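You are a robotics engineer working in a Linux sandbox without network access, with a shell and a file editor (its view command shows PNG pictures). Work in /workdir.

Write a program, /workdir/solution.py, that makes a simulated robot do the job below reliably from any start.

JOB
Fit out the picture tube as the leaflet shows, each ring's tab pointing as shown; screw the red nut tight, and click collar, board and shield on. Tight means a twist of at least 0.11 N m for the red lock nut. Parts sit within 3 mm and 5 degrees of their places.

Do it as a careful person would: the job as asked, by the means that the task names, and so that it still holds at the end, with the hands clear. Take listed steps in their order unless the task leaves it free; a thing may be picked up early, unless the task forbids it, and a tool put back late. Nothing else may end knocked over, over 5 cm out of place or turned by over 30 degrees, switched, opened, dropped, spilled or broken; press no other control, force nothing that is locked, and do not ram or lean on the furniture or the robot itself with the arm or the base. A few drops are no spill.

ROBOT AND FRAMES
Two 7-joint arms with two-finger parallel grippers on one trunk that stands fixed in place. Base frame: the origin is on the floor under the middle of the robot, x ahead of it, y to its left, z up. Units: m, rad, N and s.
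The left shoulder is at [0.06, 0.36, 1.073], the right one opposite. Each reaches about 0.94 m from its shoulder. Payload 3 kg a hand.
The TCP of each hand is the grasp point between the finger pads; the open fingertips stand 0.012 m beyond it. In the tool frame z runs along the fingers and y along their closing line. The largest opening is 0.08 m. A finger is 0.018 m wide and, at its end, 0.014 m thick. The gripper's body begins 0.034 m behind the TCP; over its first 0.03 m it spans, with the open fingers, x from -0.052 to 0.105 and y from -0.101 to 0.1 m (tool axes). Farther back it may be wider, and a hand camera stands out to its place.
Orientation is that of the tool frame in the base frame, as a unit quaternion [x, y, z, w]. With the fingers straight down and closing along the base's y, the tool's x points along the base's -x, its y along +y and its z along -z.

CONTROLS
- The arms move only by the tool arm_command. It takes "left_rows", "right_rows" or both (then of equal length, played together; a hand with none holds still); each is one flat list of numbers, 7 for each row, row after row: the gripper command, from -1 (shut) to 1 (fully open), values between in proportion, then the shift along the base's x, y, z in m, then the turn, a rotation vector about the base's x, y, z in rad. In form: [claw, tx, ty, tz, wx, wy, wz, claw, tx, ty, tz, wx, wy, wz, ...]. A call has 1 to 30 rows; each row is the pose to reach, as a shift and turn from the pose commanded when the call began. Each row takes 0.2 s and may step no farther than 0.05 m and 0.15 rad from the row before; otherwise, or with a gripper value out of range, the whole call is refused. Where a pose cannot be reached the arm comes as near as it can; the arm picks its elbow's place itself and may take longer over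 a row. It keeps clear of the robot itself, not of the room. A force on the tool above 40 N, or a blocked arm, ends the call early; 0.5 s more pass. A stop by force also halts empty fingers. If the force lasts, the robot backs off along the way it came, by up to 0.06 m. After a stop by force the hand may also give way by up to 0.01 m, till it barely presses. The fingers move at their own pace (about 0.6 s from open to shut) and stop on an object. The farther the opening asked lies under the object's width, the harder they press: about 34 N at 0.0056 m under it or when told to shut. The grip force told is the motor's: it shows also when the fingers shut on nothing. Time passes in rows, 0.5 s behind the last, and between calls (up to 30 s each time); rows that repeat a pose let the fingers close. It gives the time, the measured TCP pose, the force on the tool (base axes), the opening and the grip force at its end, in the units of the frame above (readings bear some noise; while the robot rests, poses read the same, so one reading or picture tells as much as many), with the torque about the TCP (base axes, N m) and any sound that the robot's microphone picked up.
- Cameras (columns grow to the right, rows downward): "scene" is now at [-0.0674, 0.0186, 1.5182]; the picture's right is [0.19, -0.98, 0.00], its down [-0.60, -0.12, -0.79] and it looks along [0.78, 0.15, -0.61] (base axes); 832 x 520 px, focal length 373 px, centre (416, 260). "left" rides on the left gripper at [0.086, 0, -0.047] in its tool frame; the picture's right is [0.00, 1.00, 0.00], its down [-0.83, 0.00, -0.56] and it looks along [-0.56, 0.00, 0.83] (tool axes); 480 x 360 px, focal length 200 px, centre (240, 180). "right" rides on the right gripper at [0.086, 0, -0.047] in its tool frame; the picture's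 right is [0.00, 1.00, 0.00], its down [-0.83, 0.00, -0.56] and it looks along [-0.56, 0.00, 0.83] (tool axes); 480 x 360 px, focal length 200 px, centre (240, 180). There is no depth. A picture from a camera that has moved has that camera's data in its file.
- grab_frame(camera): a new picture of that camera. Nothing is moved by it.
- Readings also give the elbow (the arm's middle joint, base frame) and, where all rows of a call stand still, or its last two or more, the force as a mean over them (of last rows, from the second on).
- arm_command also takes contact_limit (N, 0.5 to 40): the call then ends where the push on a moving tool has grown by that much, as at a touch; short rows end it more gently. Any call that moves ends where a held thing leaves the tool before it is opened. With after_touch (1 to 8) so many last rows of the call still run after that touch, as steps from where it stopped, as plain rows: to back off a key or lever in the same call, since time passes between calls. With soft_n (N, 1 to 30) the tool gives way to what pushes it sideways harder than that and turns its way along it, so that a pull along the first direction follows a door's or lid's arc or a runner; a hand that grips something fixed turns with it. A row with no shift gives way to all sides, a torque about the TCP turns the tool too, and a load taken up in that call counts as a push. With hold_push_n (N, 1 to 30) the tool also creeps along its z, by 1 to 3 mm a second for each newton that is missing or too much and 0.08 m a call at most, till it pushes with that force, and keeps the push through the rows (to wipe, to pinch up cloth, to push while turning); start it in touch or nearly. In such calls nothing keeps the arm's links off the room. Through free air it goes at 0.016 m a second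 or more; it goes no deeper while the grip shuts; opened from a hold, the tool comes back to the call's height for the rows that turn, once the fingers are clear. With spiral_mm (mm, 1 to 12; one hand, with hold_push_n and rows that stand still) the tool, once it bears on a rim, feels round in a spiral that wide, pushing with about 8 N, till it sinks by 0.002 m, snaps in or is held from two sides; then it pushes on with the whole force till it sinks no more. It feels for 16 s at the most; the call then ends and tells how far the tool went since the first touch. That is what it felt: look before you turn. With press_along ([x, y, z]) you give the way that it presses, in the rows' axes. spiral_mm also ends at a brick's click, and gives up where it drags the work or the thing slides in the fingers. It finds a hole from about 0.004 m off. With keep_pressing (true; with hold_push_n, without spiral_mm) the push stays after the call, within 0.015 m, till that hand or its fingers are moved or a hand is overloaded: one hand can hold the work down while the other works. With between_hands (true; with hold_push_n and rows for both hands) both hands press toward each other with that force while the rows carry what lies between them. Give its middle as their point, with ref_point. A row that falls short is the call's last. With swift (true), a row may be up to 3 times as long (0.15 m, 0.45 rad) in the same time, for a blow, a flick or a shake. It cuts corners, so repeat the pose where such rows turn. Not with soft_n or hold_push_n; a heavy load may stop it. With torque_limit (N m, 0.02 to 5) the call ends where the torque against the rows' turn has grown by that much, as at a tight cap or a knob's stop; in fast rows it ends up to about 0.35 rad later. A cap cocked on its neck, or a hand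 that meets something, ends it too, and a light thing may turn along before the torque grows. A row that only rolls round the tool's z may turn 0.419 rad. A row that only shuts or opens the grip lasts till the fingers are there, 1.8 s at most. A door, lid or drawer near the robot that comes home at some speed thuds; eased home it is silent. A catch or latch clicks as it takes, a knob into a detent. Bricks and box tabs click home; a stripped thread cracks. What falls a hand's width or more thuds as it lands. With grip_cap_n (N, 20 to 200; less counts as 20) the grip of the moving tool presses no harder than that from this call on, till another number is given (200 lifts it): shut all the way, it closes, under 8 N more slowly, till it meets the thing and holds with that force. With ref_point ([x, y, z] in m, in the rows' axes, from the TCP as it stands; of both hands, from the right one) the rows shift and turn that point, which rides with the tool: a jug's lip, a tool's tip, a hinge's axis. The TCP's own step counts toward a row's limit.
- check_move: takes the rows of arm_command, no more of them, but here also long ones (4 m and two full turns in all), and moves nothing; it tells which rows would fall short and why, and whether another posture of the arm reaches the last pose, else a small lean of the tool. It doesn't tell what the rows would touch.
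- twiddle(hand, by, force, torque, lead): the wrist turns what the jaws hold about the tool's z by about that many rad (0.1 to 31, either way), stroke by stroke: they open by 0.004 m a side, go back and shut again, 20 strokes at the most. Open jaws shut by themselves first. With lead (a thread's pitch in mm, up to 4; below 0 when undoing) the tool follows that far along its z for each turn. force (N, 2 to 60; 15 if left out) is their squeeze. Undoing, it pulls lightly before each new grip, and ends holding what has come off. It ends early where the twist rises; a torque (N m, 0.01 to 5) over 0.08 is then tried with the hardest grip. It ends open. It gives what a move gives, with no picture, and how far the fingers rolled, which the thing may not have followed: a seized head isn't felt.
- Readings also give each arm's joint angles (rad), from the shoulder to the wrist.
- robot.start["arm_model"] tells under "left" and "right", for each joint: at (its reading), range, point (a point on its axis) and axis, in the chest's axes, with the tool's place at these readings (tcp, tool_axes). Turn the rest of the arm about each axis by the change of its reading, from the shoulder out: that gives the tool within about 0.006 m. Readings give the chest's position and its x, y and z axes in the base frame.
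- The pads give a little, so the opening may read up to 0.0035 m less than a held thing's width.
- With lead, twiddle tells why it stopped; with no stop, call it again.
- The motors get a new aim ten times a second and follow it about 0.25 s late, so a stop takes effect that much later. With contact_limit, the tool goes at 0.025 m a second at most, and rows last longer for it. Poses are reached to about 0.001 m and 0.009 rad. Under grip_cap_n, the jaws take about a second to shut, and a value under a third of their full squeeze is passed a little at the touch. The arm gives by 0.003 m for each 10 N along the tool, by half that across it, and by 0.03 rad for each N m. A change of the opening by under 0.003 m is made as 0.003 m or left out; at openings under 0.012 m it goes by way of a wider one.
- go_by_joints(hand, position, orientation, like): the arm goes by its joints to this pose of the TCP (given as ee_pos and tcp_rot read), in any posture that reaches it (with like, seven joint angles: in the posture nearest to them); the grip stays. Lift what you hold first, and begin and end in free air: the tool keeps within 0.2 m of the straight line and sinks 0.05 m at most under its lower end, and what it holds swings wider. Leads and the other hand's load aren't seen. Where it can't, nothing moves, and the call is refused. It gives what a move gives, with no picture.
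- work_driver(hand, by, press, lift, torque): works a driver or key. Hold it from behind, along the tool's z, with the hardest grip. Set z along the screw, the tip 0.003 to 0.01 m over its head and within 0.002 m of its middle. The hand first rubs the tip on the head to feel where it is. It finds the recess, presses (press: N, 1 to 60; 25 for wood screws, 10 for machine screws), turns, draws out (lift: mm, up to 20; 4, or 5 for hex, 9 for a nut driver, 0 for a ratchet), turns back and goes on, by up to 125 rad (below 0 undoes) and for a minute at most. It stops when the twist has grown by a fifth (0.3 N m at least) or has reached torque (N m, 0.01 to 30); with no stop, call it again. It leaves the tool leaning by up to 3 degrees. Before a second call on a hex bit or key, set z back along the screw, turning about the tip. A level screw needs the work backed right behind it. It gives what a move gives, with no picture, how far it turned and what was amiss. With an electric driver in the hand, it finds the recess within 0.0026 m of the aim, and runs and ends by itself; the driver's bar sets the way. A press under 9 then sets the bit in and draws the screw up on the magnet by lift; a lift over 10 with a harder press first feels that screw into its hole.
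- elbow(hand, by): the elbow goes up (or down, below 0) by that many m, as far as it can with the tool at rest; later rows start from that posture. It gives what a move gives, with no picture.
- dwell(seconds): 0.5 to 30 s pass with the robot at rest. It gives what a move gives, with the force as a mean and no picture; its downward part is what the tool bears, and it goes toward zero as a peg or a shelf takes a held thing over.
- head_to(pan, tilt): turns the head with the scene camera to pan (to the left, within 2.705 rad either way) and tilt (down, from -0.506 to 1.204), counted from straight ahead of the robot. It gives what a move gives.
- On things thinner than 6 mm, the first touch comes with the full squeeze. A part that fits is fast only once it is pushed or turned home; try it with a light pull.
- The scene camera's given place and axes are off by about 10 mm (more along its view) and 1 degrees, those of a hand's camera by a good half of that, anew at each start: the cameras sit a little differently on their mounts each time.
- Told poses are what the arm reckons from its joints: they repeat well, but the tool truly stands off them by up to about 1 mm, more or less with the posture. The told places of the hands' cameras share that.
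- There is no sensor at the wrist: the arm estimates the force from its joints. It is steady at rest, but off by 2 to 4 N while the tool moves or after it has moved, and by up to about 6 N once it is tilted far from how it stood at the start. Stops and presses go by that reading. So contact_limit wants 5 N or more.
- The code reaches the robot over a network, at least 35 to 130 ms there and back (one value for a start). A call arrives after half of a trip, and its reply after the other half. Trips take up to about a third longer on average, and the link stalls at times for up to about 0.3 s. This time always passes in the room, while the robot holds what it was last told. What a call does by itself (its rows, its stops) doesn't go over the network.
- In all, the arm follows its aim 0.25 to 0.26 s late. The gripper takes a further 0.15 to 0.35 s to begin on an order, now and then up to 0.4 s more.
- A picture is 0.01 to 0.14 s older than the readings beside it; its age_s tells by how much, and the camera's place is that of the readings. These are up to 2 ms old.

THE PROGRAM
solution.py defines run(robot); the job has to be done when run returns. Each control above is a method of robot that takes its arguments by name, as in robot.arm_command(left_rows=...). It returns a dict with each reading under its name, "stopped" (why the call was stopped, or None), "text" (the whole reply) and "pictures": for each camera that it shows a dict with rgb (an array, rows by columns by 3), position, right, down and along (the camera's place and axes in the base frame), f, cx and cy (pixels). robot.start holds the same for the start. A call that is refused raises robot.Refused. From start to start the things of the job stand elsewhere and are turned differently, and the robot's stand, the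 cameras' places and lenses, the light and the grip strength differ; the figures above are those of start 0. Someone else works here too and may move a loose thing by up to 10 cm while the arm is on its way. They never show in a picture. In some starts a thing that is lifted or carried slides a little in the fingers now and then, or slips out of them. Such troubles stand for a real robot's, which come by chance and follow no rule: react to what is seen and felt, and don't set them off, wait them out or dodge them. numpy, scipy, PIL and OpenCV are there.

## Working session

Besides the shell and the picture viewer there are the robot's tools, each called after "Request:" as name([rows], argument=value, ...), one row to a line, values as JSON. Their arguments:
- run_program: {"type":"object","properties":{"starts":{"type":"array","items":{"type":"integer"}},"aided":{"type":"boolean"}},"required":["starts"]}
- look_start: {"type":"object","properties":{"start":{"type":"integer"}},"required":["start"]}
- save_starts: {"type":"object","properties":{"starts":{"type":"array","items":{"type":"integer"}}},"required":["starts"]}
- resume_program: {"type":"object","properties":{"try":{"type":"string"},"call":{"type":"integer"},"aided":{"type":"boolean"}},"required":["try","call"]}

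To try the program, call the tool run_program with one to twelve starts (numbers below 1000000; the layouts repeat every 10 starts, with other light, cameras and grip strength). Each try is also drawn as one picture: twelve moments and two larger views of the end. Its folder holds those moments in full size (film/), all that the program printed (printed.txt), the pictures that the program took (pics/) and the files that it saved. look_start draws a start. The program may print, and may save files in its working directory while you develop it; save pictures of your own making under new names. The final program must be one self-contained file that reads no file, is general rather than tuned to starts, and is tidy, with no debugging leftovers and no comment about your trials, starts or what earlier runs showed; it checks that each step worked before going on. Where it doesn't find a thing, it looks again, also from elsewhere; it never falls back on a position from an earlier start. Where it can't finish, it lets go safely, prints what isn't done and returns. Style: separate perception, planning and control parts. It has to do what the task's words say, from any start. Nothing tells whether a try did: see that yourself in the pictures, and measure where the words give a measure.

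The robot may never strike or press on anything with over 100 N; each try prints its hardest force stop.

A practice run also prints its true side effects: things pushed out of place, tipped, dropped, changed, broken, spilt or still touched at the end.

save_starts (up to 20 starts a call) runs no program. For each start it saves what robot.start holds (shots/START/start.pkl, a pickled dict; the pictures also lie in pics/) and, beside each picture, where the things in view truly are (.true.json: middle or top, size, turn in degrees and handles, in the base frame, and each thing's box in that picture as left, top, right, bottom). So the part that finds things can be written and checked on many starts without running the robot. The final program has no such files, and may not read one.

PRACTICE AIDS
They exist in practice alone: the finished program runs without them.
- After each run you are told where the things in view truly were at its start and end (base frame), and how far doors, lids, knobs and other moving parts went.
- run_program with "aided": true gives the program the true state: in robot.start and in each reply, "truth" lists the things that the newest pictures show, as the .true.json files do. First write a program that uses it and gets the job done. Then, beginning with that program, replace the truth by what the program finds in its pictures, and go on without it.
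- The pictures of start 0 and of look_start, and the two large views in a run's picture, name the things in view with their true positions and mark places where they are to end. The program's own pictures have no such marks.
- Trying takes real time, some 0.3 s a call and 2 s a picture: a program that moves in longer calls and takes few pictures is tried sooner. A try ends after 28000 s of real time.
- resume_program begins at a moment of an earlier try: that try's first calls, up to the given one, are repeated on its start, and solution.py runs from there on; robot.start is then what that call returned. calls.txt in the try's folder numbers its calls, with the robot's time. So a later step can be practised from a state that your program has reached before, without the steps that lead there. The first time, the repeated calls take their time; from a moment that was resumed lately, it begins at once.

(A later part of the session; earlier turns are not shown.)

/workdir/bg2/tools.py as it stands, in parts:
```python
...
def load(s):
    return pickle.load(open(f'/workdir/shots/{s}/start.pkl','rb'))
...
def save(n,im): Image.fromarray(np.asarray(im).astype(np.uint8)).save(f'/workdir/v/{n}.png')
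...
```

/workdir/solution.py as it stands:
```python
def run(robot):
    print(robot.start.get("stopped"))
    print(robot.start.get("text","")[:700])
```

```bash
cd /workdir; cp final_candidate_a.py solution.py; md5sum solution.py; cat dbg.py | head -70; for d in runs/04[0-8]_start*; do n=$(grep -c -i -E "force on|above 40|over 40|40 N" $d/printed.txt); [ "$n" != 0 ] && echo "$d $n"; done
```

```text
ae669d43502a9a7391e19781572cb696  solution.py


# ---- development wrapper (never in the final file) ----
import pickle, time as _time, sys as _sys, traceback as _tb
np.set_printoptions(precision=1, suppress=True, linewidth=200)
_TN = {'tube': 'picture tube', 'coil': 'blue degaussing coil', 'yoke': 'deflection yoke', 'purple ring': 'purple magnet ring', 'green ring': 'green magnet ring', 'yellow ring': 'yellow magnet ring', 'spacer': 'white spacer', 'nut': 'red lock nut', 'collar': 'steel neck collar', 'board': 'brown neck board', 'shield': 'tin shield', 'ring board': 'ring board', 'yoke rest': 'yoke rest', 'board rest': 'board rest'}
class _D: truth = []; n = 0; t = 0; calls = 0; log = None; job = None; depth = 0
def _log(*a):
    if _D.log is None: _D.log = open('log.txt', 'w')
    print('%4.0f c%-3d' % (_D.t, _D.calls) + ' ' * _D.depth, *a, file=_D.log, flush=True)
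def _err(kind, frame):
    if frame is None: return 'None'
    T = [t for t in _D.truth or [] if t['name'] == _TN[kind.name]]
    s = '%s y%.0f t%.0f' % (np.round(frame[:3, 3] * 1000, 1).tolist(), yaw_of(frame) / DEG, tilt_of(frame) / DEG)
    if not T: return s
    lo, hi = kind.skin.min(0), kind.skin.max(0); m = (lo + hi) / 2
    if kind.name == 'yoke': m = np.array([0, 0, 0.035])
    if kind.name == 'tube': m = np.array([0, 0, 0.108])
    c = apply(frame, m); t = min(T, key=lambda t: norm(t['centre'] - c))
    return s + ' ERR %s yaw %.0f tilt %d' % ((c - t['centre']) * 1000, wrap(yaw_of(frame) - (t['yaw'] - 90) * DEG, kind.period) / DEG if kind.period else 0, t['tilt'])
_call = Link.call
def _c(self, control, **a):
    r = _call(self, control, **a); _D.calls += 1; _D.t = r.get('time', _D.t)
    if control == 'grab_frame': _D.truth = r.get('truth')
    else:
        h = a.get('hand') or ('left' if 'left_rows' in a else 'right')
        x = [l.split("joints allow a turn about the tool's z of: ")[0][:130] if 'joints allow' not in l or control != 'twiddle' else l[-130:] for l in r['text'].split('\n') if 'joints allow' not in l or control == 'twiddle']
        x = [l for l in x if not l.startswith('stops so far')]
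        x = [l[:130].replace('the force on the tool changed by as much as was asked', 'TOUCH').split('; the commanded')[0] for l in x if not l.startswith(('left_', 'right_', 'time', 'chest', 'head'))]
        o = {k: v for k, v in a.items() if not k.endswith('rows') and k not in ('press_along', 'hand')}
        e = r[h + '_elbow']; _D.elb = min(getattr(_D, 'elb', 0), e[1])
        if control == 'go_by_joints': o = {}; _D.elbows = getattr(_D, 'elbows', 0) + 1
        if x or o: _log(' ', h[0], control[:7], o, np.round(np.array(r[h + '_ee_pos']) * 1000, 1).tolist(), 'F', r[h + '_contact_force'], 'gap', r[h + '_finger_gap'], 'J3', r[h + '_joint angles'][2], x)
    return r
Link.call = _c
_view = Arm.view
def _v(self, picture=None):
    v = _view(self, picture); _D.n += 1; v.n = _D.n
    pickle.dump((dict(rgb=v.rgb, f=v.focal, cx=240., cy=180., position=v.told[:3, 3], right=v.told[:3, 0], down=v.told[:3, 1], along=v.told[:3, 2]), v.hand, v.tool, v.gap, _D.truth), open('v%03d.pkl' % _D.n, 'wb'))
    return v
Arm.view = _v
def _state():
    j = _D.job; sc = j.scene
    return dict(mount=j.calibration.mount, tint=j.calibration.tint, table=(sc.table.frame, sc.table.half), frames=[None if t.frame is None else t.frame.copy() for t in [sc.tube, sc.stands[0], *sc.parts, *sc.stands[1:]]], loose=[p in sc.loose for p in sc.parts], lost=[t.lost for t in [sc.tube, sc.stands[0], *sc.parts, *sc.stands[1:]]])
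def _wrap(name, before, after):
    f = globals()[name]
    def g(*a, **k):
        b = before(*a, **k); st = _state(); t0 = _time.process_time(); _D.fits = []; r = f(*a, **k)
        pickle.dump((st, b), open('%s%03d.pkl' % (name, _D.n), 'wb'))
        _log(name, 'v%d' % _D.n, after(r, *a, **k), '|', ' '.join('%.2f/%.2f' % x for x in _D.fits[:8])); return r
    globals()[name] = g
_fit = Fit.__init__
def _fi(self, *a, **k): _fit(self, *a, **k); _D.fits.append((self.score, self.support))
Fit.__init__ = _fi; _D.fits = []
_ix = lambda p: _D.job.scene.parts.index(p)
_wrap('confirm', lambda sc, p, vs: (_ix(p), [v.n for v in vs], [v.n for v in p.views]), lambda r, sc, p, vs: '%s %s%s' % (p.kind.name, _err(p.kind, p.frame), ' LOST' * int(p.lost)))
_wrap('held_pose', lambda sc, p, g, v: (_ix(p), g, v.n), lambda r, sc, p, g, v: '%s %s d%s' % (p.kind.name, _err(p.kind, v.tool @ (g if r is None else r)), 'NONE' if r is None else step_between(g, r) / np.repeat([MM, DEG], 3)))
_wrap('track_tube', lambda sc, vs, sl, *a: ([v.n for v in vs], sl), lambda r, sc, *a: _err(sc.tube.kind, sc.tube.frame) + ' LOST' * int(sc.tube.lost))
_wrap('fitted_pose', lambda sc, p, g, vs: (_ix(p), g, [v.n for v in vs]), lambda r, sc, p, g, vs: '%s %s off%s' % (p.kind.name, _err(p.kind, r), '' if r is None else step_between(g, r) / np.repeat([MM, DEG], 3)))
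_wrap('find_things', lambda sc, th, vs, ar: ([v.n for v in vs], (ar.frame, ar.half), [t.kind.name for t in th]), lambda r, sc, th, vs, ar: '; '.join('%s %s' % (t.kind.name, 'LOST' if t.lost else np.round(t.frame[:3, 3] * 1000).astype(int).tolist()) for t in th))
def _step(name):
    f = getattr(Job, name)
    def g(self, *a):
        d = []
        for x in a:
            if isinstance(x, Part): d.append(x.kind.name)
            if isinstance(x, Transfer): d.append('%s yaw %.0f lean %.0f cost %.1f goal %s' % (x.arm.hand, x.grasp.yaw / DEG, x.grasp.lean / DEG, x.cost, np.round(x.goal[:3, 3], 3).tolist()))
            if isinstance(x, Drag): d.append('%s shift %s turn %.0f' % (x.arm.hand, x.shift * 1000, x.turn / DEG))
        if name != 'go': _log(name.upper(), *d)
        _D.depth += 1
```

```bash
cd /workdir; sed -n 2106,2282p solution.py
```

```text
class Link:
    """The line to the robot; it keeps the latest readings, and whether a part has clicked or come tight (`fast`)."""

    def __init__(self, robot):
        self.robot, self.readings, self.fast = robot, robot.start, False

    def call(self, control, **arguments):
        try:
            reply = getattr(self.robot, control)(**arguments)
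        except self.robot.Refused as refusal:
            raise Failed(f"{control} was refused: {refusal}") from refusal
        if "left_ee_pos" in reply:
            self.readings = reply
        self.fast |= "heard: snap" in reply["text"] or "rose to the torque" in reply["text"]
        return reply


class Arm:
    """One arm with its hand and camera.

    `aim` is the pose that it was last told, `opening` the finger gap that it was last told,
    `load` the part that it holds, `grip` that part's pose in the tool frame, and `taken_at`
    the tool pose at which it took it.
    """

    GIVE = 0.62 * MM  # how far the aim lies beyond the tool for each newton of a push

    def __init__(self, link, hand):
        self.link, self.hand = link, hand
        start = link.readings
        chest = pose(start["chest position"], Rotation.from_matrix(np.transpose(start["chest axes"])).as_rotvec())
        self.chain = Chain(start["arm_model"][hand], chest)
        self.aim, self.opening = self.tool, self.gap
        self.mount = inverse(self.tool) @ camera_pose(start["pictures"][hand])
        self.load, self.grip, self.taken_at, self.parked = None, None, None, False

    def _read(self, name):
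        return np.array(self.link.readings[f"{self.hand}_{name}"], float)

    @property
    def tool(self):
        return pose(self._read("ee_pos"), Rotation.from_quat(self._read("tcp_rot")).as_rotvec())

    @property
    def height(self):
        return self.tool[2, 3]

    @property
    def joints(self):
        return self._read("joint angles")

    @property
    def gap(self):
        return float(self._read("finger_gap"))

    @property
    def force(self):
        return self._read("contact_force")

    def view(self, picture=None):
        if picture is None:
            picture = self.link.call("grab_frame", camera=self.hand)["pictures"][self.hand]
        return View(picture, self.hand, camera_pose(picture) @ inverse(self.mount), self.gap)

    def _send(self, steps, **options):
        """Plays rows, given as steps from the aim, and keeps the aim true to the arm."""
        claw = float(np.clip(self.opening / 0.04 - 1, -1, 1))
        rows = [float(number) for step in steps for number in (claw, *step)]
        reply = self.link.call("arm_command", **{f"{self.hand}_rows": rows}, **options)
        self.aim, self.parked = nudged(self.aim, steps[-1]), False
        off = step_between(self.aim, self.tool)
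        if reply["stopped"] or norm(off[:3]) > 2 * MM:
            self.aim = nudged(self.aim, np.r_[off[:3], off[3:] * (1 if norm(off[3:]) > 0.02 else 0.2)])
        else:
            self.aim = nudged(self.aim, 0.15 * off)
        if self.load is not None and self.opening == 0 and ("thing left" in reply["text"] or self.gap < 3 * MM):
            self.load.frame, self.load.lost, self.load.turnovers = self.tool @ self.grip, True, 2
            name, self.load = self.load.kind.name, None
            raise Failed(f"the {name} slipped out of the fingers")
        return reply

    def follow(self, tools, **options):
        """Goes through tool poses; returns the reason if it was stopped on the way."""
        tools = list(tools)
        while tools:
            steps, last = [], self.aim
            while tools and len(steps) < 30 and (not steps or norm(steps[-1][3:]) < 2.6):
                step = step_between(last, tools[0])
                excess = max(norm(step[:3]) / 0.048, norm(step[3:]) / 0.146)
                last = nudged(last, step / np.ceil(excess)) if excess > 1 else tools.pop(0)
                steps.append(step_between(self.aim, last))
            reply = self._send(steps, **options)
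            off = step_between(last, self.tool)
            if reply["stopped"] or norm(off[:3]) > 0.012 or norm(off[3:]) > 0.08:
                return reply["stopped"] or "it fell short"
        return None

    def travel(self, tools):
        """Goes through tool poses in free air and comes to rest."""
        trouble = self.follow([*tools, tools[-1]])
        if trouble:
            raise Failed(f"the {self.hand} arm did not get through ({trouble})")

    def take_posture(self, joints):
        """Brings the arm into another posture with the tool where it is."""
        reply = self.link.call("go_by_joints", hand=self.hand, position=self.aim[:3, 3].tolist(),
                               orientation=Rotation.from_matrix(self.aim[:3, :3]).as_quat().tolist(),
                               like=joints.tolist())
        if reply["stopped"]:
            self.aim = self.tool

    def move(self, tool, step=0.04):
        self.travel(line(self.aim, tool, step))

    def settle(self, tool):
        """Goes to a pose close by, as exactly as it can."""
        self.move(tool)
        for _ in range(2):
            off = step_between(self.tool, tool)
            if norm(off[:2]) < 0.3 * MM and norm(off[3:]) < 0.5 * DEG:
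                break
            self._send([0.7 * off] * 2)

    def sink(self, level, beyond=0.0):
        """Lowers the tool gently to a level or `beyond` it; returns whether a touch stopped it.

        After a touch well over that level it goes on for as long as it gets deeper.
        """
        for _ in range(4):
            before = self.height
            goal = raised(self.aim, min(level - beyond - self.aim[2, 3], 0))
            if self.follow(line(self.aim, goal, 3 * MM), contact_limit=6) is None:
                return False
            if self.height < level + 2.5 * MM or self.height > before - 2 * MM:
                break
        return True

    def set_fingers(self, opening):
        self.opening = opening
        self._send([np.zeros(6)] * 2)
        if opening > 0:
            self.load = None

    def press(self, force, tools=None, **options):
        """Pushes straight down for two seconds or while going through poses, then eases off."""
        steps = [step_between(self.aim, tool) for tool in tools] if tools else [np.zeros(6)] * 10
        if not self._send(steps, hold_push_n=force, press_along=[0, 0, -1], **options)["stopped"]:
            self._send([np.r_[UP * self.GIVE * self.force[2] * share, 0, 0, 0] for share in (0.5, 0.9, 0.9)])

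    def haul(self, shift):
        """Takes the weight of the heavy thing in the fingers, which barely lifts it, and shifts it."""
        start, lifted = self.aim, raised(self.aim, 8.5 * MM)
        self.travel([*line(start, lifted, 4 * MM), lifted, *line(lifted, shifted(lifted, shift), 4 * MM),
                     *line(shifted(lifted, shift), shifted(start, shift), 4 * MM)])

    def twist(self, angle, torque):
        """Screws on what lies between the jaws; returns whether the torque was met."""
        reply = self.link.call("twiddle", hand=self.hand, by=angle, force=15, torque=torque, lead=1.0)
        self.aim, self.opening = self.tool, self.gap
        return "rose to the torque" in reply["text"]


# ======================================================================================
# The job
# ======================================================================================

# Rounds of first views: the hand's turn outward, its lean, and how far ahead it goes.
FIRST_GLANCES = (((35, 25, 0.0), (0, 15, 0.06), (-35, 0, 0.03)),
                 ((-25, 25, 0.0), (15, 30, 0.04), (40, 0, 0.04)),
                 ((20, 10, -0.04), (0, 25, -0.02), (-20, 10, -0.04)))
# Where the cameras look in a survey: a point of the table (before its back edge, left of its
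# middle), the turn of the view from the arm's direction, and its pitch from straight down.
STATIONS = {"right": ((0.36, -0.46, -40, 9), (0.26, -0.40, 10, 34), (0.40, -0.30, 40, 5), (0.29, -0.18, -10, 24)),
            "left": ((0.22, -0.02, 10, 24), (0.38, 0.02, -40, 5), (0.20, 0.21, -10, 34), (0.37, 0.26, 45, 9))}
NUT_TORQUE = 0.22  # N m: twice what counts as tight, too little to drag the rings round
```

```bash
cd /workdir; sed -n 2283,2855p solution.py
```

```text
class Job:
    """Fits the parts one by one, and looks before and after each step."""

    def __init__(self, robot):
        self.link = Link(robot)
        self.arms = [Arm(self.link, hand) for hand in HANDS]
        self.calibration = Calibration()
        self.scene = self.planner = None

    # Getting about and looking

    def look(self, arm):
        view = arm.view()
        self.calibration.correct(view)
        return view

    def untwist(self, arm):
        joints = self.planner.untwisted(arm)
        if joints is not None:
            with contextlib.suppress(Failed):
                arm.take_posture(joints)

    def pass_to(self, arm, tool):
        """Takes an arm to a tool pose; an empty one goes in stages, between which its elbow is brought back up."""
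        way = self.planner.way(arm, tool)
        if arm.load is not None:
            arm.travel(way)
            return
        self.untwist(arm)
        for stage in np.array_split(np.array(way), len(way) // 15 + 1):
            arm.travel(stage)
            self.untwist(arm)

    def go(self, arm, tool):
        """Takes an arm to a tool pose, with the other one out of the way."""
        for other in self.arms:
            if other is not arm:
                self.park(other)
        self.pass_to(arm, tool)

    def park(self, arm):
        """Swings an arm back to its own side, and then draws it in."""
        if not arm.parked:
            rest = self.planner.rest_pose(arm)
            self.pass_to(arm, shifted(rest, (0.13, 0, 0)))
            arm.move(rest)
            arm.parked = True

    def look_at(self, arm, point, distance, turn, pitch):
        """A view of a point, in a list that is empty if the arm cannot get one."""
        tool = self.planner.viewpoint(arm, point, distance, arm.chain.bearing(point) + turn * DEG, pitch * DEG)
        if tool is None:
            return []
        try:
            self.go(arm, tool)
        except Failed:
            return []
        return [self.look(arm)]

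    def nearest_arm(self, point):
        return min(self.arms, key=lambda arm: norm(point - arm.chain.shoulder))

    def tour(self, turn=0):
        """Views of the whole table."""
        table, views = self.scene.table, []
        for arm in self.arms[::-1]:
            for before, left, bearing, pitch in STATIONS[arm.hand]:
                point = apply(table.frame, np.array([table.half[0] - before, left, 0]))
                views += self.look_at(arm, point, 0.39, bearing + turn, pitch)
        return views

    def get_bearings(self):
        """Turns the hands about where they are till the cameras have shown the table; returns it."""
        calibration, starts = self.calibration, []
        for arm in self.arms:
            calibration.add(arm.view(self.link.robot.start["pictures"][arm.hand]))
            outward = (arm.aim[:3, 3] - arm.chain.shoulder) * [1, 1, 0]
            starts.append(arm.aim[:3, 3] + 0.015 * UP - max(norm(outward) - 0.52, 0) * unit(outward))
        for glances in FIRST_GLANCES:
            for arm, start, side in zip(self.arms, starts, (1, -1)):
                for turn, lean, ahead in glances:
                    with contextlib.suppress(Failed):
                        arm.move(tool_pose(start + (ahead, 0, 0), side * turn * DEG, (0, lean * DEG)))
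                        calibration.add(arm.view())
            table = calibration.solve() and find_table(calibration.views, calibration.points)
            if table:
                return table
        raise Failed("the table does not show in the pictures")

    def survey(self):
        """Finds how the cameras sit, the table, and all that is on it."""
        calibration = self.calibration
        self.scene = Scene(self.get_bearings())
        self.planner = Planner(self.scene, self.arms)
        for turn in (0, 25, -25):
            for view in self.tour(turn):
                calibration.add(view)
            calibration.solve()
            self.scene.table = find_table(calibration.views, calibration.points) or self.scene.table
            find_things(self.scene, self.scene.things, calibration.views, self.scene.table)
            if not any(thing.lost for thing in self.scene.things):
                break
        if self.scene.tube.lost:
            raise Failed("the tube was not found")
        bodies = self.scene.others()
        leaflet = find_leaflet(calibration.views, calibration.points, self.scene.table, bodies)
        self.scene.fixtures = [leaflet] if leaflet else []
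        self.scene.clutter = Clutter(calibration.views, self.scene.table, bodies + self.scene.fixtures)

    def find(self, thing):
        """Looks for a lost thing: on the tube and round its last place first, then all over the table.

        At times the first two are passed over, lest something there be taken for it again and again.
        Returns whether it has turned up in its seat.
        """
        scene, near_neck = self.scene, False
        thing.searches += 1
        if thing.frame is not None:
            place = thing.frame[:3, 3]
            arm, area = self.nearest_arm(place), scene.table.around(place, 0.16)
            near_neck = thing.seat is not None and norm((place - scene.tube.frame[:3, 3])[:2]) < 0.05
            if near_neck and not thing.misses and self.inspect(arm, thing):
                return True
            if thing.lost and thing.searches % 3:
                middle = apply(area.frame, UP * thing.kind.height / 2)  # the hand stays over it, wherever it is
                review(scene, [view for turn, pitch in ((-35, 15), (35, 25))
                               for view in self.look_at(arm, middle, 0.3, turn, pitch)], area)
        for turn in (0, 30, -30):
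            if thing.lost:
                review(scene, self.tour(turn), scene.table)
        if thing.lost and thing.seat is not None and self.inspect(self.nearest_arm(scene.tube.frame[:3, 3]), thing):
            return True
        if thing.lost:
            raise Missing(f"the {thing.kind.name} was not found")
        return False

    def gauge_tube(self):
        """Measures the tube closely from three sides."""
        top = apply(self.scene.tube.frame, 0.17 * UP)
        for _ in range(2):
            if self.scene.tube.lost:
                self.find(self.scene.tube)
            views = [view for turn in (60, 0, -60) for view in self.look_at(self.nearest_arm(top), top, 0.19, turn, 34)]
            track_tube(self.scene, views, 3 * MM)
            if not self.scene.tube.lost:
                self.scene.table.frame[2, 3] = self.scene.tube.frame[2, 3]
                return
        raise Failed("the tube does not show where it stood")

    # Taking and setting down

    def hover(self, arm, part, target, opening):
        """Goes to just over the tool pose `target`, and measures the part from two sides on the way."""
        arm.opening, views = opening, []
        for tool in self.planner.glances(arm, target, opening):
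            self.go(arm, tool)
            views.append(self.look(arm))
        confirm(self.scene, part, views)

    def approach(self, part, plan_for):
        """Hovers over a part till the pictures bear out the plan that `plan_for` makes; returns that plan."""
        plan, target = None, None
        for _ in range(6):
            if part.lost:
                self.find(part)
            if plan is None or not self.planner.still_good(part, plan):
                plan = plan_for(part)
            if plan is None:
                return None
            wanted = plan.start(self.planner.resting(part))
            if target is not None and close(wanted, target, 12 * MM, 20 * DEG) and not plan.arm.parked:
                return plan
            target = wanted
            self.hover(plan.arm, part, target, plan.opening)
            if part.lost:
                plan = target = None
        raise Failed(f"the {part.kind.name} does not show clearly enough to be taken")

    def take(self, part, plan):
        """Grips a part from the hover over it and lifts it; returns whether it then shows as it should."""
        arm, grasp, scene = plan.arm, plan.grasp, self.scene
        frame = self.planner.resting(part)
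        target = plan.start(frame)
        tips = apply(target, fingertips(arm.opening))
        room = (tips[:, 2] - scene.floor(tips)).min()
        arm.move(raised(target, 0.025))
        arm.settle(arm.aim)
        by_touch = room < 2.5 * MM
        part.misses.append(grasp)
        touched = arm.sink(target[2, 3], (room + 4 * MM) * by_touch)
        if touched and arm.height > target[2, 3] + 2.5 * MM:
            raise Failed(f"the fingers met something on the way to the {part.kind.name}")
        if touched and by_touch:
            frame = raised(frame, arm.height + room - target[2, 3])
            arm.move(raised(arm.aim, max(room, 0.5 * MM)))
        arm.set_fingers(0)
        if not -5 * MM < arm.gap - grasp.width < 2.5 * MM:
            part.lost = True
            arm.set_fingers(grasp.opening)
            raise Failed(f"the fingers did not close on the {part.kind.name}")
        arm.load, arm.taken_at, part.views = part, arm.aim, []
        arm.grip = squared(inverse(arm.tool) @ frame, grasp, part.kind)
        arm.move(raised(arm.aim, 0.012), 0.006)
        arm.move(raised(arm.aim, 0.035), 0.02)
        part.misses = []
        return self.check_grip(arm, self.look(arm))

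    def check_grip(self, arm, view):
        """Measures how the held part sits in the fingers; returns whether the view showed that."""
        grip = held_pose(self.scene, arm.load, arm.grip, view)
        if grip is not None:
            arm.grip = grip
        arm.load.frame = arm.tool @ arm.grip
        return grip is not None

    def let_go(self, arm):
        """Opens the fingers a little and lifts the hand off the part."""
        part = arm.load
        part.frame = arm.tool @ arm.grip
        arm.set_fingers(min(arm.gap + 12 * MM, 80 * MM))
        self.back_off(arm)

    def back_off(self, arm):
        arm.move(raised(arm.aim, 0.045), 0.015)

    def set_down(self, arm, goal):
        """Puts the held part down at a free spot."""
        part = arm.load
        self.go(arm, raised(goal, 0.03) @ inverse(arm.grip))
        self.check_grip(arm, self.look(arm))
        arm.move(raised(goal, 0.018) @ inverse(arm.grip))
        arm.sink(arm.aim[2, 3] - 0.018, 0.01)
        arm.move(raised(arm.aim, 0.3 * MM))
        self.let_go(arm)
        part.frame = placed_at(part.frame, np.r_[part.frame[:2, 3], goal[2, 3]])

    def drag(self, part, plan):
        """Slides a part under the shut fingertips, from the hover over it."""
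        arm, start = plan.arm, plan.start(self.planner.resting(part))
        arm.move(raised(start, 0.02))
        arm.set_fingers(0)
        if arm.sink(start[2, 3], 8 * MM) and arm.height < start[2, 3] + 6 * MM:
            site = apply(arm.aim @ inverse(plan.press), np.zeros(3))
            shares = np.linspace(0, 1, np.clip(int(norm(plan.shift) / (5 * MM)), 8, 25) + 1)
            arm.press(8, [plan.tool(site, share) for share in (0, 0, *shares, 1, 1)])
            part.frame = shifted(part.frame, plan.shift)
        part.lost, part.views = True, []
        self.back_off(arm)

    def rake(self, part):
        """Draws a part that no hand reaches nearer with the yoke, while that is loose; returns whether it did."""
        yoke = self.scene.parts[1]
        if yoke is part or yoke not in self.scene.loose:
            return False
        self.lay_ready(yoke)
        plan = self.approach(yoke, lambda yoke: self.planner.raking(yoke, part))
        if plan:
            self.take(yoke, plan)
            self.go(plan.arm, raised(plan.hook, 0.035))
            part.lost, part.views = True, []
            plan.arm.sink(plan.hook[2, 3])
            plan.arm.move(shifted(plan.arm.aim, plan.shift), 4 * MM)
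            self.back_off(plan.arm)
            self.set_down(plan.arm, plan.goal)
        return plan is not None

    def turn_over(self, giver):
        """Passes the held part to the other hand, which takes it by its underside and sets it down."""
        part, taker = giver.load, self.arms[giver is self.arms[0]]
        offer, catch, grasp = self.planner.handover(giver, taker)
        self.go(giver, offer)
        giver.settle(offer)
        taker.opening = grasp.opening
        self.pass_to(taker, catch @ pose(-0.1 * UP))
        taker.settle(catch @ pose(-0.02 * UP))
        if not taker.follow(line(taker.aim, catch, 3 * MM), contact_limit=8):
            taker.set_fingers(0)
        passed = abs(taker.gap - grasp.width) < 4 * MM
        empty = giver if passed else taker
        empty.set_fingers(grasp.width + 25 * MM)
        if passed:
            taker.load, taker.grip, taker.taken_at = part, inverse(grasp.tool), giver.taken_at
        empty.move(empty.aim @ pose(-0.1 * UP), 0.015)
        if not passed:
            raise Failed(f"the {part.kind.name} did not pass from hand to hand")
        self.set_down(taker, self.planner.spot_for_load(taker))

    def straddle_neck(self, arm, tool, opening):
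        """Lowers the open fingers on either side of the neck, to about the pose `tool`."""
        arm.opening = opening
        self.go(arm, raised(tool, 0.045))
        track_tube(self.scene, [self.look(arm)], 1 * MM)
        tool = placed_at(tool, np.r_[self.scene.tube.frame[:2, 3], tool[2, 3]])
        arm.settle(raised(tool, 0.035))
        if arm.sink(tool[2, 3]):
            raise Failed("the fingers did not get round the neck")

    def make_room(self, part):
        """Slides the tube aside if that lets a hand get at a part; returns whether it did."""
        tube, plan = self.scene.tube, self.planner.making_room(part)
        if plan:
            self.straddle_neck(plan.arm, plan.start(tube.frame), plan.opening)
            plan.arm.set_fingers(0)
            try:
                plan.arm.haul(plan.goal[:3, 3] - tube.frame[:3, 3])
            finally:
                tube.frame, part.views = plan.goal, []
                plan.arm.set_fingers(plan.opening)
            self.back_off(plan.arm)
            self.gauge_tube()
        return plan is not None

    def carry_off(self, part, plan):
        if isinstance(plan, Drag):
            self.drag(part, plan)
        else:
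            self.take(part, plan)
            self.set_down(plan.arm, plan.goal)

    def clear(self, part):
        """Takes away what lies on a part."""
        for _ in range(4):
            for other in self.scene.burdens(part)[:1]:
                plan = self.approach(other, lambda other: self.planner.shifting(other, part))
                if plan:
                    self.carry_off(other, plan)

    def bring_near(self, part):
        """Shifts a part till an arm can take it straight to its seat; returns that plan, with the arm over the part."""
        if len(part.misses) == 2:
            self.make_room(part)
        for _ in range(6):
            plan = self.approach(part, self.planner.next_move)
            if plan and plan.fits:
                return plan
            if plan:
                self.carry_off(part, plan)
            elif not (part.searches and (self.make_room(part) or self.rake(part))):
                break
        part.lost = True
        raise Failed(f"the {part.kind.name} is out of reach")

    def lay_ready(self, part):
        """Brings a part within reach ahead of its turn."""
        if part.lost or not self.planner.fitting(part):
            self.bring_near(part)

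    # Fitting

    def line_up(self, arm, turn):
        """Holds the part over its seat, turned by the pose `turn`; returns the tool pose at which to let go."""
        part, planner = arm.load, self.planner
        goal = self.scene.seat_of(part) @ turn
        height = planner.hover_height(part.kind, goal)
        self.go(arm, raised(goal, height) @ inverse(planner.carried(part, arm.grip)))
        view = self.look(arm)
        self.check_grip(arm, view)
        track_tube(self.scene, [view], 1 * MM)
        if self.scene.tube.lost:
            raise Failed("the tube does not show where it stood")
        goal, tool = self.scene.seat_of(part) @ turn, inverse(planner.carried(part, arm.grip))
        release = planner.release_pose(part.kind, goal, tool)
        if not planner.feasible(arm, release):
            raise Failed(f"the {part.kind.name} sits badly in the fingers")
        arm.settle(raised(goal, height - 5 * MM) @ tool)
        return release

    def put_on(self, arm, release):
        """Lowers the held part over the neck, and pushes if it is to click; returns whether it went on."""
        kind, level = arm.load.kind, release[2, 3]

        def stuck():
            arm.sink(level, 0 if kind in THIN else 4 * MM)
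            return kind is not COIL and arm.height > level + (YOKE_PLAY if kind is YOKE else 5 * MM)
        if stuck():
            arm.press(15 if kind in CLICKING else 8, spiral_mm=4)
            if kind not in CLICKING:
                return not stuck()
        if kind not in CLICKING:
            return True
        if not self.link.fast:
            arm.press(29)
        return self.link.fast or arm.height < level + 5 * MM

    def press_home(self, arm):
        """Lets go of a part that slides in the fingers instead of clicking, and pushes on its top."""
        part = arm.load
        part.frame = placed_at(arm.tool @ arm.grip, np.r_[(arm.tool @ arm.grip)[:2, 3], self.scene.seat_of(part)[2, 3]])
        yaw, lean = yaw_and_lean(arm.aim)
        top = part.frame[:3, 3] + UP * FLAT_TOPS.get(part.kind, part.kind.height)
        tool = shifted(press_pose(yaw, np.round(lean, 1)), top)
        arm.set_fingers(arm.gap + 12 * MM)
        arm.settle(raised(tool, 0.012))
        arm.set_fingers(PAST_NECK if part.kind is COLLAR else 0)
        arm.sink(tool[2, 3], 4 * MM)
        arm.press(30)
        self.back_off(arm)

    def bring(self, part):
        """Takes a part from where it lies to its seat; returns the arm that did it.

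        After a fall, a collar that has not clicked on the neck or a shield whose holes do not show is turned over.
        """
        self.clear(part)
        plan = self.bring_near(part)
        arm, turn = plan.arm, upright((0, 0, 0), yaw_of(inverse(self.scene.seat_of(part)) @ plan.goal))
        on_neck = np.isfinite(self.scene.height_on_neck(part))
        shown = self.take(part, plan)
        if part.turnovers and (part.kind is COLLAR and on_neck or part.kind is SHIELD and not shown):
            self.turn_over(arm)
            part.turnovers -= 1
            return self.bring(part)
        for _ in range(3):
            if self.put_on(arm, self.line_up(arm, turn)):
                if part.kind in CLICKING and not self.link.fast:
                    self.press_home(arm)
                else:
                    self.let_go(arm)
                return arm
            self.back_off(arm)
        raise Failed(f"the {part.kind.name} does not go on")

    def turn_tab(self, ring):
        """Sweeps the tab of a ring on the sleeve to its place, step by step; returns the arm that did it."""
        seat = self.scene.seat_of(ring)
        off = wrap(yaw_of(ring.frame) - yaw_of(seat))
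        for left in np.linspace(off, 0, int(abs(off) / (22 * DEG)) + 2)[1:]:
            arm, tool = self.planner.pinch(ring, seat @ upright((0, 0, 0), left))
            arm.opening = PINCH_OPENING
            self.go(arm, raised(tool, 0.05))
            arm.settle(raised(tool, 0.03))
            blocked = arm.sink(tool[2, 3])
            if not blocked:
                arm.set_fingers(0)
                arm.set_fingers(20 * MM)
            self.back_off(arm)
            if blocked:
                break
        return arm

    def centre(self, coil):
        """Slides the coil to the middle of the tube's base; returns the arm that did it."""
        plan = self.planner.centring(coil)
        plan.arm.opening = plan.opening
        self.go(plan.arm, raised(plan.start(coil.frame), 0.045))
        self.drag(coil, plan)
        return plan.arm

    def tighten(self, nut):
        """Screws the nut down the sleeve till it is tight; returns the arm that did it."""
        arm, tool = self.planner.wrench(nut)
        self.straddle_neck(arm, tool, 52 * MM)
        if not any(arm.twist(14, NUT_TORQUE) for _ in range(3)):
            raise Failed("the nut does not get tight")
        self.back_off(arm)
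        return arm

    def inspect(self, arm, part):
        """Looks where a part has ended up on the tube; returns whether that is its place.

        At first it has to be well within what is allowed; after some mending, just within will do.
        """
        scene, seat, views = self.scene, part.seat, [self.look(arm)]
        if part.kind.period == np.pi and part.frame is not None and part.frame[:3, 0] @ scene.seat_of(part)[:3, 0] < 0:
            seat = seat @ upright((0, 0, 0), np.pi)
        limit = min(0.6 + 0.1 * part.inspections, 1.0)
        part.inspections += 1
        for turn in (-45, 45, None):
            goal = scene.tube.frame @ seat
            frame = fitted_pose(scene, part, goal, views)
            track_tube(scene, views, 1.5 * MM, [Body(part.kind, goal if frame is None else frame)])
            off = np.inf if frame is None or scene.tube.lost else misfit(part, frame, scene.tube.frame @ seat)
            if turn is None or off < 0.8 * limit:
                break
            views += self.look_at(arm, goal[:3, 3], 0.12 + 1.5 * part.kind.radius, turn, 40)
        part.lost = frame is None
        if frame is not None:
            part.frame, part.views = frame, views
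        return off < limit

    def work_on(self, part):
        """Fits a part, or mends how it sits; returns the arm that is over it afterwards."""
        height = self.scene.height_on_neck(part)
        if part.kind is COIL and height < 5 * MM:
            return self.centre(part)
        if part.kind in RINGS and height < DOWN:
            return self.turn_tab(part)
        if part.kind is SPACER and height < DOWN:
            return self.nearest_arm(part.frame[:3, 3])
        if part.kind is NUT:
            if height > 9 * MM and not self.link.fast:
                self.bring(part)
            return self.tighten(part)
        return self.bring(part)

    def attempt(self, part):
        """One try to get a part into its place."""
        if part.kind in CLICKING and self.link.fast:
            return
        if self.scene.tube.lost:
            self.gauge_tube()
        if part.lost and not self.link.fast and self.find(part) and part.kind not in (NUT, *CLICKING):
            return
        arm = self.work_on(part)
        if part.kind in CLICKING and not self.link.fast:
            part.lost = part.kind is not COLLAR  # the neck keeps the collar where it is
            raise Failed(f"the {part.kind.name} does not click")
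        if part.kind not in CLICKING and not self.inspect(arm, part):
            raise Failed(f"the {part.kind.name} is not in its place")

    def recover(self):
        """Frees the hands after a step that failed; a part that is caught on the neck is left there."""
        for arm in self.arms:
            if not arm.parked:
                caught = arm.follow(line(arm.aim, raised(arm.aim, 0.04), 0.004), contact_limit=15)
                if caught and arm.load is not None:
                    arm.load.frame = arm.tool @ arm.grip
                    if self.scene.height_on_neck(arm.load) < 0.03:
                        arm.load.lost = True
                        self.let_go(arm)
            if arm.load is not None:
                self.set_down(arm, self.planner.spot_for_load(arm))

    def persist(self, step, part, tries):
        """Tries a step till it works; returns the last trouble if it never does."""
        last = None
        for _ in range(tries):
            try:
                if last:
                    self.recover()
                return step(part)
            except TROUBLES as trouble:
                last = trouble
                if isinstance(trouble, Missing):
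                    break
        with contextlib.suppress(*TROUBLES):
            self.recover()
        return last

    def run(self):
        self.survey()
        self.gauge_tube()
        board, shield = self.scene.parts[-2:]
        for part in self.scene.parts:
            self.link.fast = False
            trouble = self.persist(self.attempt, part, 8)
            if trouble:
                raise trouble
            self.scene.mount(part)
            if part.kind in (COIL, YOKE):  # while the neck is bare, the hands get past it more easily
                self.persist(self.lay_ready, board, 2)
            if part.kind is COLLAR:  # the tube can be moved only till the board is on
                self.persist(self.lay_ready, shield, 2)

    def withdraw(self):
        """Lets go of anything that is still held, once it is borne, and takes the hands away."""
        for arm in self.arms:
            with contextlib.suppress(*TROUBLES):
                if arm.load is not None:
                    arm.sink(self.scene.table.level)
                    self.let_go(arm)
                if self.planner:
                    self.park(arm)


def run(robot):
    job = Job(robot)
    try:
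        job.run()
    except TROUBLES as trouble:
        left = [part.kind for part in job.scene.loose] if job.scene else [kind for kind, _ in LEAFLET]
        print(f"Stopped: {trouble}. Not fitted: {', '.join(kind.name for kind in left)}.")
    job.withdraw()
```

```bash
cd /workdir; python3 - <<'E'
import glob
for d in sorted(glob.glob('runs/049_start*')+glob.glob('runs/050_start*')):
    L=[l.split() for l in open(d+'/calls.txt')]
    t=[0]+[float(l[1]) for l in L]; k=[l[3] for l in L]
    i=max(j for j,x in enumerate(k) if x=='twiddle')
    s=' '.join(('|' if k[j]=='grab_frame' else ('J' if k[j]=='go_by_joints' else '%.1f'%(t[j+1]-t[j]))) for j in range(i+1,len(k)))
    print(d[5:], 'from call', i+2, ':', s, '\n')
E
grep -h -i -B2 -A2 "force on the tool\(.*\)40\|too large\|too high\|overload" runs/04*/log.txt 2>/dev/null | cut -c1-260 | head -60
```

```text
049_start102 from call 413 : 1.4 | 3.6 2.5 | 1.5 | 2.0 1.0 2.3 1.9 1.3 1.1 | 3.5 | 1.3 1.0 0.9 2.3 1.1 3.1 2.5 1.1 1.2 1.3 3.1 J | 1.9 | 2.7 1.0 2.3 1.9 1.3 1.2 | 5.1 | 1.8 0.9 1.0 1.5 1.1 6.7 2.5 1.2 1.3 1.4 3.0 | 1.9 | 2.5 1.0 0.9 1.0 2.3 1.4 1.3 1.1 | 8.8 | 1.9 2.1 2.6 1.1 1.8 1.3 3.4 1.5 

049_start104 from call 341 : 1.4 | 3.6 1.7 2.5 2.4 | 1.9 | 2.0 1.0 1.0 1.0 2.3 1.9 1.4 1.2 | 5.1 | 1.3 2.4 1.3 3.9 2.7 1.1 1.6 1.4 4.0 J 1.6 3.8 | 1.9 | 2.5 1.0 2.4 1.9 1.4 1.2 | 4.1 | 1.8 1.0 1.0 2.2 2.6 1.2 1.4 1.4 3.3 | 2.0 | 2.9 1.0 1.0 0.9 2.4 1.7 1.4 1.2 | 6.6 | 1.8 1.0 0.9 2.0 1.1 2.6 1.2 1.4 1.0 1.0 1.6 1.7 2.6 1.2 1.4 3.2 3.0 1.6 

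049_start105 from call 321 : 1.4 | 3.6 1.7 J 3.7 | 1.9 | 1.9 0.9 1.0 2.4 1.8 1.4 1.1 | 4.4 | 1.4 3.7 2.6 1.1 1.8 1.3 3.9 J 1.5 3.7 | 2.4 | 2.3 1.0 0.9 1.0 2.3 1.9 1.4 1.1 | 4.4 | 1.7 0.9 1.0 1.7 1.1 3.5 2.6 1.1 1.1 1.4 2.6 1.5 2.8 | 1.9 | 2.3 | 3.0 | 3.6 | 1.9 | 1.8 0.9 2.7 1.0 1.8 1.4 1.2 | 8.5 | 1.7 2.1 1.2 2.6 1.1 1.6 1.4 3.8 1.6 

049_start107 from call 322 : 1.3 | 4.8 3.4 | 1.9 | 1.9 1.0 2.3 1.4 1.3 1.2 | 4.5 | 1.3 1.0 1.0 2.3 2.5 2.6 1.2 1.3 1.4 3.1 J 2.6 | 1.9 | 3.5 1.0 0.9 1.0 2.4 1.9 1.3 1.2 | 7.0 | 1.8 1.0 0.9 1.6 1.1 3.0 2.6 1.2 1.3 1.4 2.7 J 2.2 | 2.0 | 1.9 1.0 1.0 1.0 2.3 1.4 1.3 1.2 | 5.8 | 1.8 1.0 0.9 1.9 1.1 2.6 1.1 1.2 1.4 2.3 1.5 

049_start113 from call 324 : 1.4 | 4.2 1.5 3.0 | 1.9 | 2.0 1.0 1.0 1.0 2.4 1.4 1.4 1.2 | 3.3 | 1.4 1.0 1.0 2.3 1.3 3.5 2.7 1.3 1.8 1.4 3.6 1.6 3.5 | 2.0 | 2.5 1.0 2.4 1.9 1.3 1.3 | 6.9 1.9 | 1.9 1.0 1.0 1.6 1.2 3.3 2.6 1.2 1.8 1.4 3.4 1.6 3.2 | 1.9 | 2.0 1.0 1.0 1.0 3.0 1.0 1.8 1.4 1.2 | 9.3 | 1.7 1.0 1.0 1.9 1.2 2.6 1.2 2.0 1.1 0.9 1.0 1.4 2.0 2.6 1.1 1.4 3.6 1.6 

050_start106 from call 293 : 1.4 | 3.2 1.6 2.6 2.2 | 2.0 | 1.9 1.0 2.4 1.5 1.4 1.2 | 3.3 | 1.3 2.7 1.4 2.0 1.4 2.7 1.2 1.9 1.4 3.8 J 1.7 2.7 2.4 | 2.0 | 2.3 1.0 1.0 1.1 2.9 1.0 2.0 1.4 1.2 | 4.5 | 1.8 1.1 1.7 1.6 2.6 1.3 1.4 1.4 3.5 3.0 1.7 3.2 2.8 | 2.0 | 2.0 1.0 3.1 1.0 1.4 1.5 1.2 | 6.7 | 1.7 1.0 1.9 1.3 2.6 1.3 1.8 1.4 3.8 J 1.6 

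050_start108 from call 324 : 1.4 | 4.0 1.5 J 2.3 2.2 | 1.9 | 1.7 0.9 2.3 1.9 1.3 1.2 | 3.2 | 1.3 4.0 1.7 1.3 1.4 3.7 J 1.5 3.6 | 2.7 | 3.0 0.9 1.0 0.9 2.4 1.6 1.3 1.2 | 6.2 | 1.9 0.9 0.9 2.1 2.6 1.1 1.4 1.3 3.9 J | 1.9 | 4.3 | 1.9 | 2.5 1.0 0.9 0.9 3.0 0.9 1.4 1.3 1.2 | 13.6 | 1.2 2.3 0.9 1.4 1.5 2.1 | 1.9 | 1.2 1.0 2.3 1.9 1.3 1.1 | 7.2 | 1.6 0.9 1.0 1.9 1.2 2.5 1.1 1.8 1.3 2.4 1.7 

050_start109 from call 283 : 1.4 | 3.4 2.4 | 1.7 | 1.9 0.9 1.0 1.0 2.4 1.9 1.4 1.2 | 3.3 | 1.3 0.9 1.0 4.0 2.5 1.2 1.6 1.4 3.5 3.2 | 1.5 | 2.0 0.9 2.4 1.9 1.4 1.1 | 7.0 2.5 | 1.8 1.0 0.9 2.1 2.6 1.1 1.2 1.3 J 3.6 | 1.9 | 2.1 1.0 2.4 1.9 1.4 1.1 | 8.8 | 1.9 0.9 2.2 2.6 1.2 2.2 1.3 3.4 3.2 1.7 

050_start110 from call 312 : 1.4 | 4.7 | 1.7 | 1.8 1.0 0.9 1.0 2.3 2.1 1.4 1.1 | 4.0 | 1.2 0.9 1.0 2.1 1.4 1.3 3.8 2.6 1.2 1.5 1.4 3.3 1.7 J 2.8 | 1.9 | 1.6 0.9 1.0 0.9 2.4 1.9 1.3 1.2 | 3.6 | 1.1 2.3 1.0 1.3 1.6 3.3 1.5 3.2 2.4 J | 1.9 | 4.9 3.4 J 3.3 | 1.7 | 4.2 0.9 2.9 1.0 1.8 1.4 1.1 | 5.0 | 1.8 2.1 2.6 1.1 1.2 1.3 3.7 | 2.0 | 2.3 1.0 2.3 1.4 1.3 1.2 | 3.7 | 1.5 0.9 1.0 2.1 2.6 1.1 1.4 1.3 2.3 1.6 

050_start111 from call 235 : 1.4 | 3.8 2.6 | 1.9 | 1.9 1.0 2.4 1.9 1.4 1.2 | 3.5 | 1.3 2.4 1.1 3.2 2.6 1.2 1.2 1.4 3.1 1.6 3.1 | 2.0 | 1.5 1.0 2.4 1.9 1.4 1.2 | 4.3 | 1.2 2.4 1.0 1.4 1.6 2.6 2.4 1.6 3.9 J | 1.9 | 4.4 3.0 J 2.7 | 2.0 | 2.5 1.0 1.0 1.0 2.4 1.7 1.4 1.2 | 6.6 3.2 | 1.6 1.0 1.0 1.4 1.2 3.0 2.6 1.2 1.6 1.4 J 3.2 | 2.0 | 2.6 0.9 2.5 1.9 1.4 1.2 | 4.6 | 1.6 2.0 1.2 2.6 1.3 1.4 0.9 1.0 1.6 1.9 2.6 1.2 1.4 3.6 3.2 1.6 

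 928 c459     r arm_com {'contact_limit': 6} [704.2, 43.8, 1078.0] F [-1.7, -0.1, 0.6] gap 0.0302 J3 0.12 ['stopped in row 3 (right hand): TOUCH']
 931 c460     r arm_com {'hold_push_n': 15, 'spiral_mm': 4} [704.6, 42.6, 1055.3] F [-1.0, 0.6, 0.6] gap 0.0302 J3 0.127 ['the right tool went since the first touch: [0.0001, -0.0012, -0.0224]', 'stopped in row 10 (right hand): it sank and bears again, or is h
 933 c461     r arm_com {'hold_push_n': 29} [705.1, 42.5, 1052.0] F [-0.8, -0.1, 4.2] gap 0.0305 J3 0.131 ['stopped in row 6 (right hand): the force on the tool passed its limit at 40 N (the readings are from after the stop); the commande']
 933 c461  PRESS_HOME
 941 c467     r arm_com {'contact_limit': 6} [705.8, 49.8, 1063.0] F [0.0, -0.1, 0.7] gap 0.0244 J3 0.147 ['stopped in row 6 (right hand): TOUCH']
```

```bash
cd /workdir; python3 - <<'E'
import glob,json,os,numpy as np
for d in sorted(glob.glob('runs/049_start*')+glob.glob('runs/050_start*')):
    L=[l.split() for l in open(d+'/calls.txt')]
    t=[0]+[float(l[1]) for l in L]; k=[l[3] for l in L]
    grabs=[j for j,x in enumerate(k) if x=='grab_frame']
    pics=[f for f in sorted(glob.glob(d+'/pics/*.json')) if 'true' not in f and not os.path.basename(f).startswith('000')]
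    out=[]
    assert len(grabs)==len(pics),(d,len(grabs),len(pics))
    for j,f in zip(grabs,pics):
        c=json.load(open(f)); r,dn,al=(np.array(c[x]) for x in('right','down','along'))
        X=-0.83*dn-0.56*al; Z=-0.56*dn+0.83*al
        tcp=np.array(c['position'])-0.086*X+0.047*Z
        du=[t[i+1]-t[i] for i in range(j-3,j)]
        if j>8 and all(x=='arm_command' for x in k[j-5:j]) and 1.25<du[1]<1.65 and 1.05<du[2]<1.4 and tcp[2]<1.12 and (tcp[2]<0.99):
            out.append('%s%s(%.0f,%.0f,%.0f)'%(os.path.basename(f)[:3],os.path.basename(f)[4].upper(),*(tcp*1000)))
    print(d[5:],len(out),' '.join(out),'\n')
E
```

```text
049_start102 15 062L(634,467,987) 086L(632,346,921) 188L(723,399,988) 216L(712,-42,936) 257L(756,-182,935) 283L(701,-109,936) 328R(716,-165,937) 354L(768,-116,935) 373L(689,-172,936) 396L(780,-51,936) 420R(748,-249,937) 441L(603,-93,922) 474L(680,-236,940) 499L(803,324,925) 525L(595,114,925) 

049_start104 14 067L(635,422,987) 093L(767,374,921) 156L(845,251,928) 187L(690,427,989) 211L(690,-33,935) 239R(769,-158,934) 265R(701,-97,935) 293R(757,-25,934) 318L(702,-163,937) 339L(763,-90,936) 365R(777,-228,934) 403R(713,-234,939) 428L(787,347,925) 452L(619,-51,934) 

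049_start105 14 060L(750,461,922) 108L(672,402,989) 149L(676,412,982) 173L(671,410,989) 198L(697,-42,936) 222L(766,-103,936) 246L(698,-108,936) 270L(764,-39,936) 293L(700,-170,937) 318R(770,-169,933) 340R(773,-238,927) 379R(709,-241,937) 404L(853,464,926) 440R(587,-171,925) 

049_start107 13 070R(677,-52,921) 110R(754,28,921) 154R(837,-452,923) 213R(492,-430,936) 235R(449,-575,934) 255R(445,-480,935) 276R(495,-526,934) 296R(400,-529,935) 323R(540,-478,935) 343R(401,-623,936) 377R(352,-578,939) 404R(752,-106,924) 432R(338,-494,932) 

049_start113 13 064L(710,351,921) 144L(934,110,989) 179L(759,250,988) 210R(729,-121,936) 233R(797,-250,935) 257R(727,-184,936) 279R(799,-188,936) 300R(734,-250,936) 322R(799,-122,936) 343R(798,-320,936) 381R(730,-321,940) 407L(818,398,925) 438R(738,-391,924) 

050_start106 13 060L(649,466,988) 086L(607,470,921) 138L(670,398,988) 169L(657,-34,935) 194L(721,-101,935) 219L(659,-102,935) 243L(724,-165,935) 264L(657,-168,937) 287L(723,-34,936) 314R(729,-237,935) 349R(662,-240,938) 380L(853,478,932) 407R(568,-142,928) 

050_start108 14 059L(789,351,984) 082L(779,391,917) 152L(728,476,988) 187L(685,-36,936) 216L(751,-38,934) 237L(683,-103,936) 267R(751,-166,933) 293R(689,-168,934) 318R(752,-99,933) 343R(752,-234,934) 382R(685,-234,939) 406L(826,528,928) 436L(586,-20,925) 455L(604,337,924) 

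050_start109 13 060L(590,461,921) 091L(932,202,980) 116L(779,362,988) 144L(673,-28,936) 170L(740,-158,934) 205L(672,-95,934) 229L(740,-93,934) 250L(672,-159,934) 276L(743,-27,936) 302L(739,-224,933) 339L(674,-222,940) 362L(805,504,925) 386L(579,54,924) 

050_start110 15 059L(674,464,984) 087L(769,368,922) 143L(701,435,988) 167L(690,-20,936) 192R(756,-149,935) 223L(690,-88,934) 244L(757,-20,935) 265L(688,-151,935) 285L(757,-85,934) 312R(757,-218,936) 340L(640,-54,930) 369L(689,-216,940) 399R(719,-285,924) 431L(855,229,924) 451L(640,-53,932) 

050_start111 13 061L(593,392,922) 092L(707,485,989) 118L(677,15,937) 144L(753,-111,935) 166L(682,-53,936) 186L(746,17,937) 208L(685,-116,936) 228L(749,-46,936) 252L(758,-178,936) 287L(692,-183,941) 312R(588,-260,924) 344L(827,472,926) 371L(632,-23,933) 
```

```bash
cd /workdir; python3 - <<'E'
import glob,os
from PIL import Image,ImageDraw
def sheet(d,lo,hi,out,cols=5,w=384,h=288):
    fs=[f for f in sorted(glob.glob(d+'/pics/*.png')) if lo<=int(os.path.basename(f)[:3])<=hi]
    im=Image.new('RGB',(cols*w,((len(fs)+cols-1)//cols)*h))
    for i,f in enumerate(fs):
        p=Image.open(f).convert('RGB').resize((w,h)); ImageDraw.Draw(p).text((4,4),os.path.basename(f),fill=(255,255,0)); im.paste(p,((i%cols)*w,(i//cols)*h))
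    im.save(out); print(out,len(fs))
sheet('runs/049_start102',280,335,'chk102.png')
sheet('runs/049_start105',98,182,'chk105.png')
sheet('runs/049_start107',58,135,'chk107.png')
sheet('runs/050_start110',318,372,'chk110.png')
E
```

```text
chk102.png 15
chk105.png 17
chk107.png 16
chk110.png 10
```

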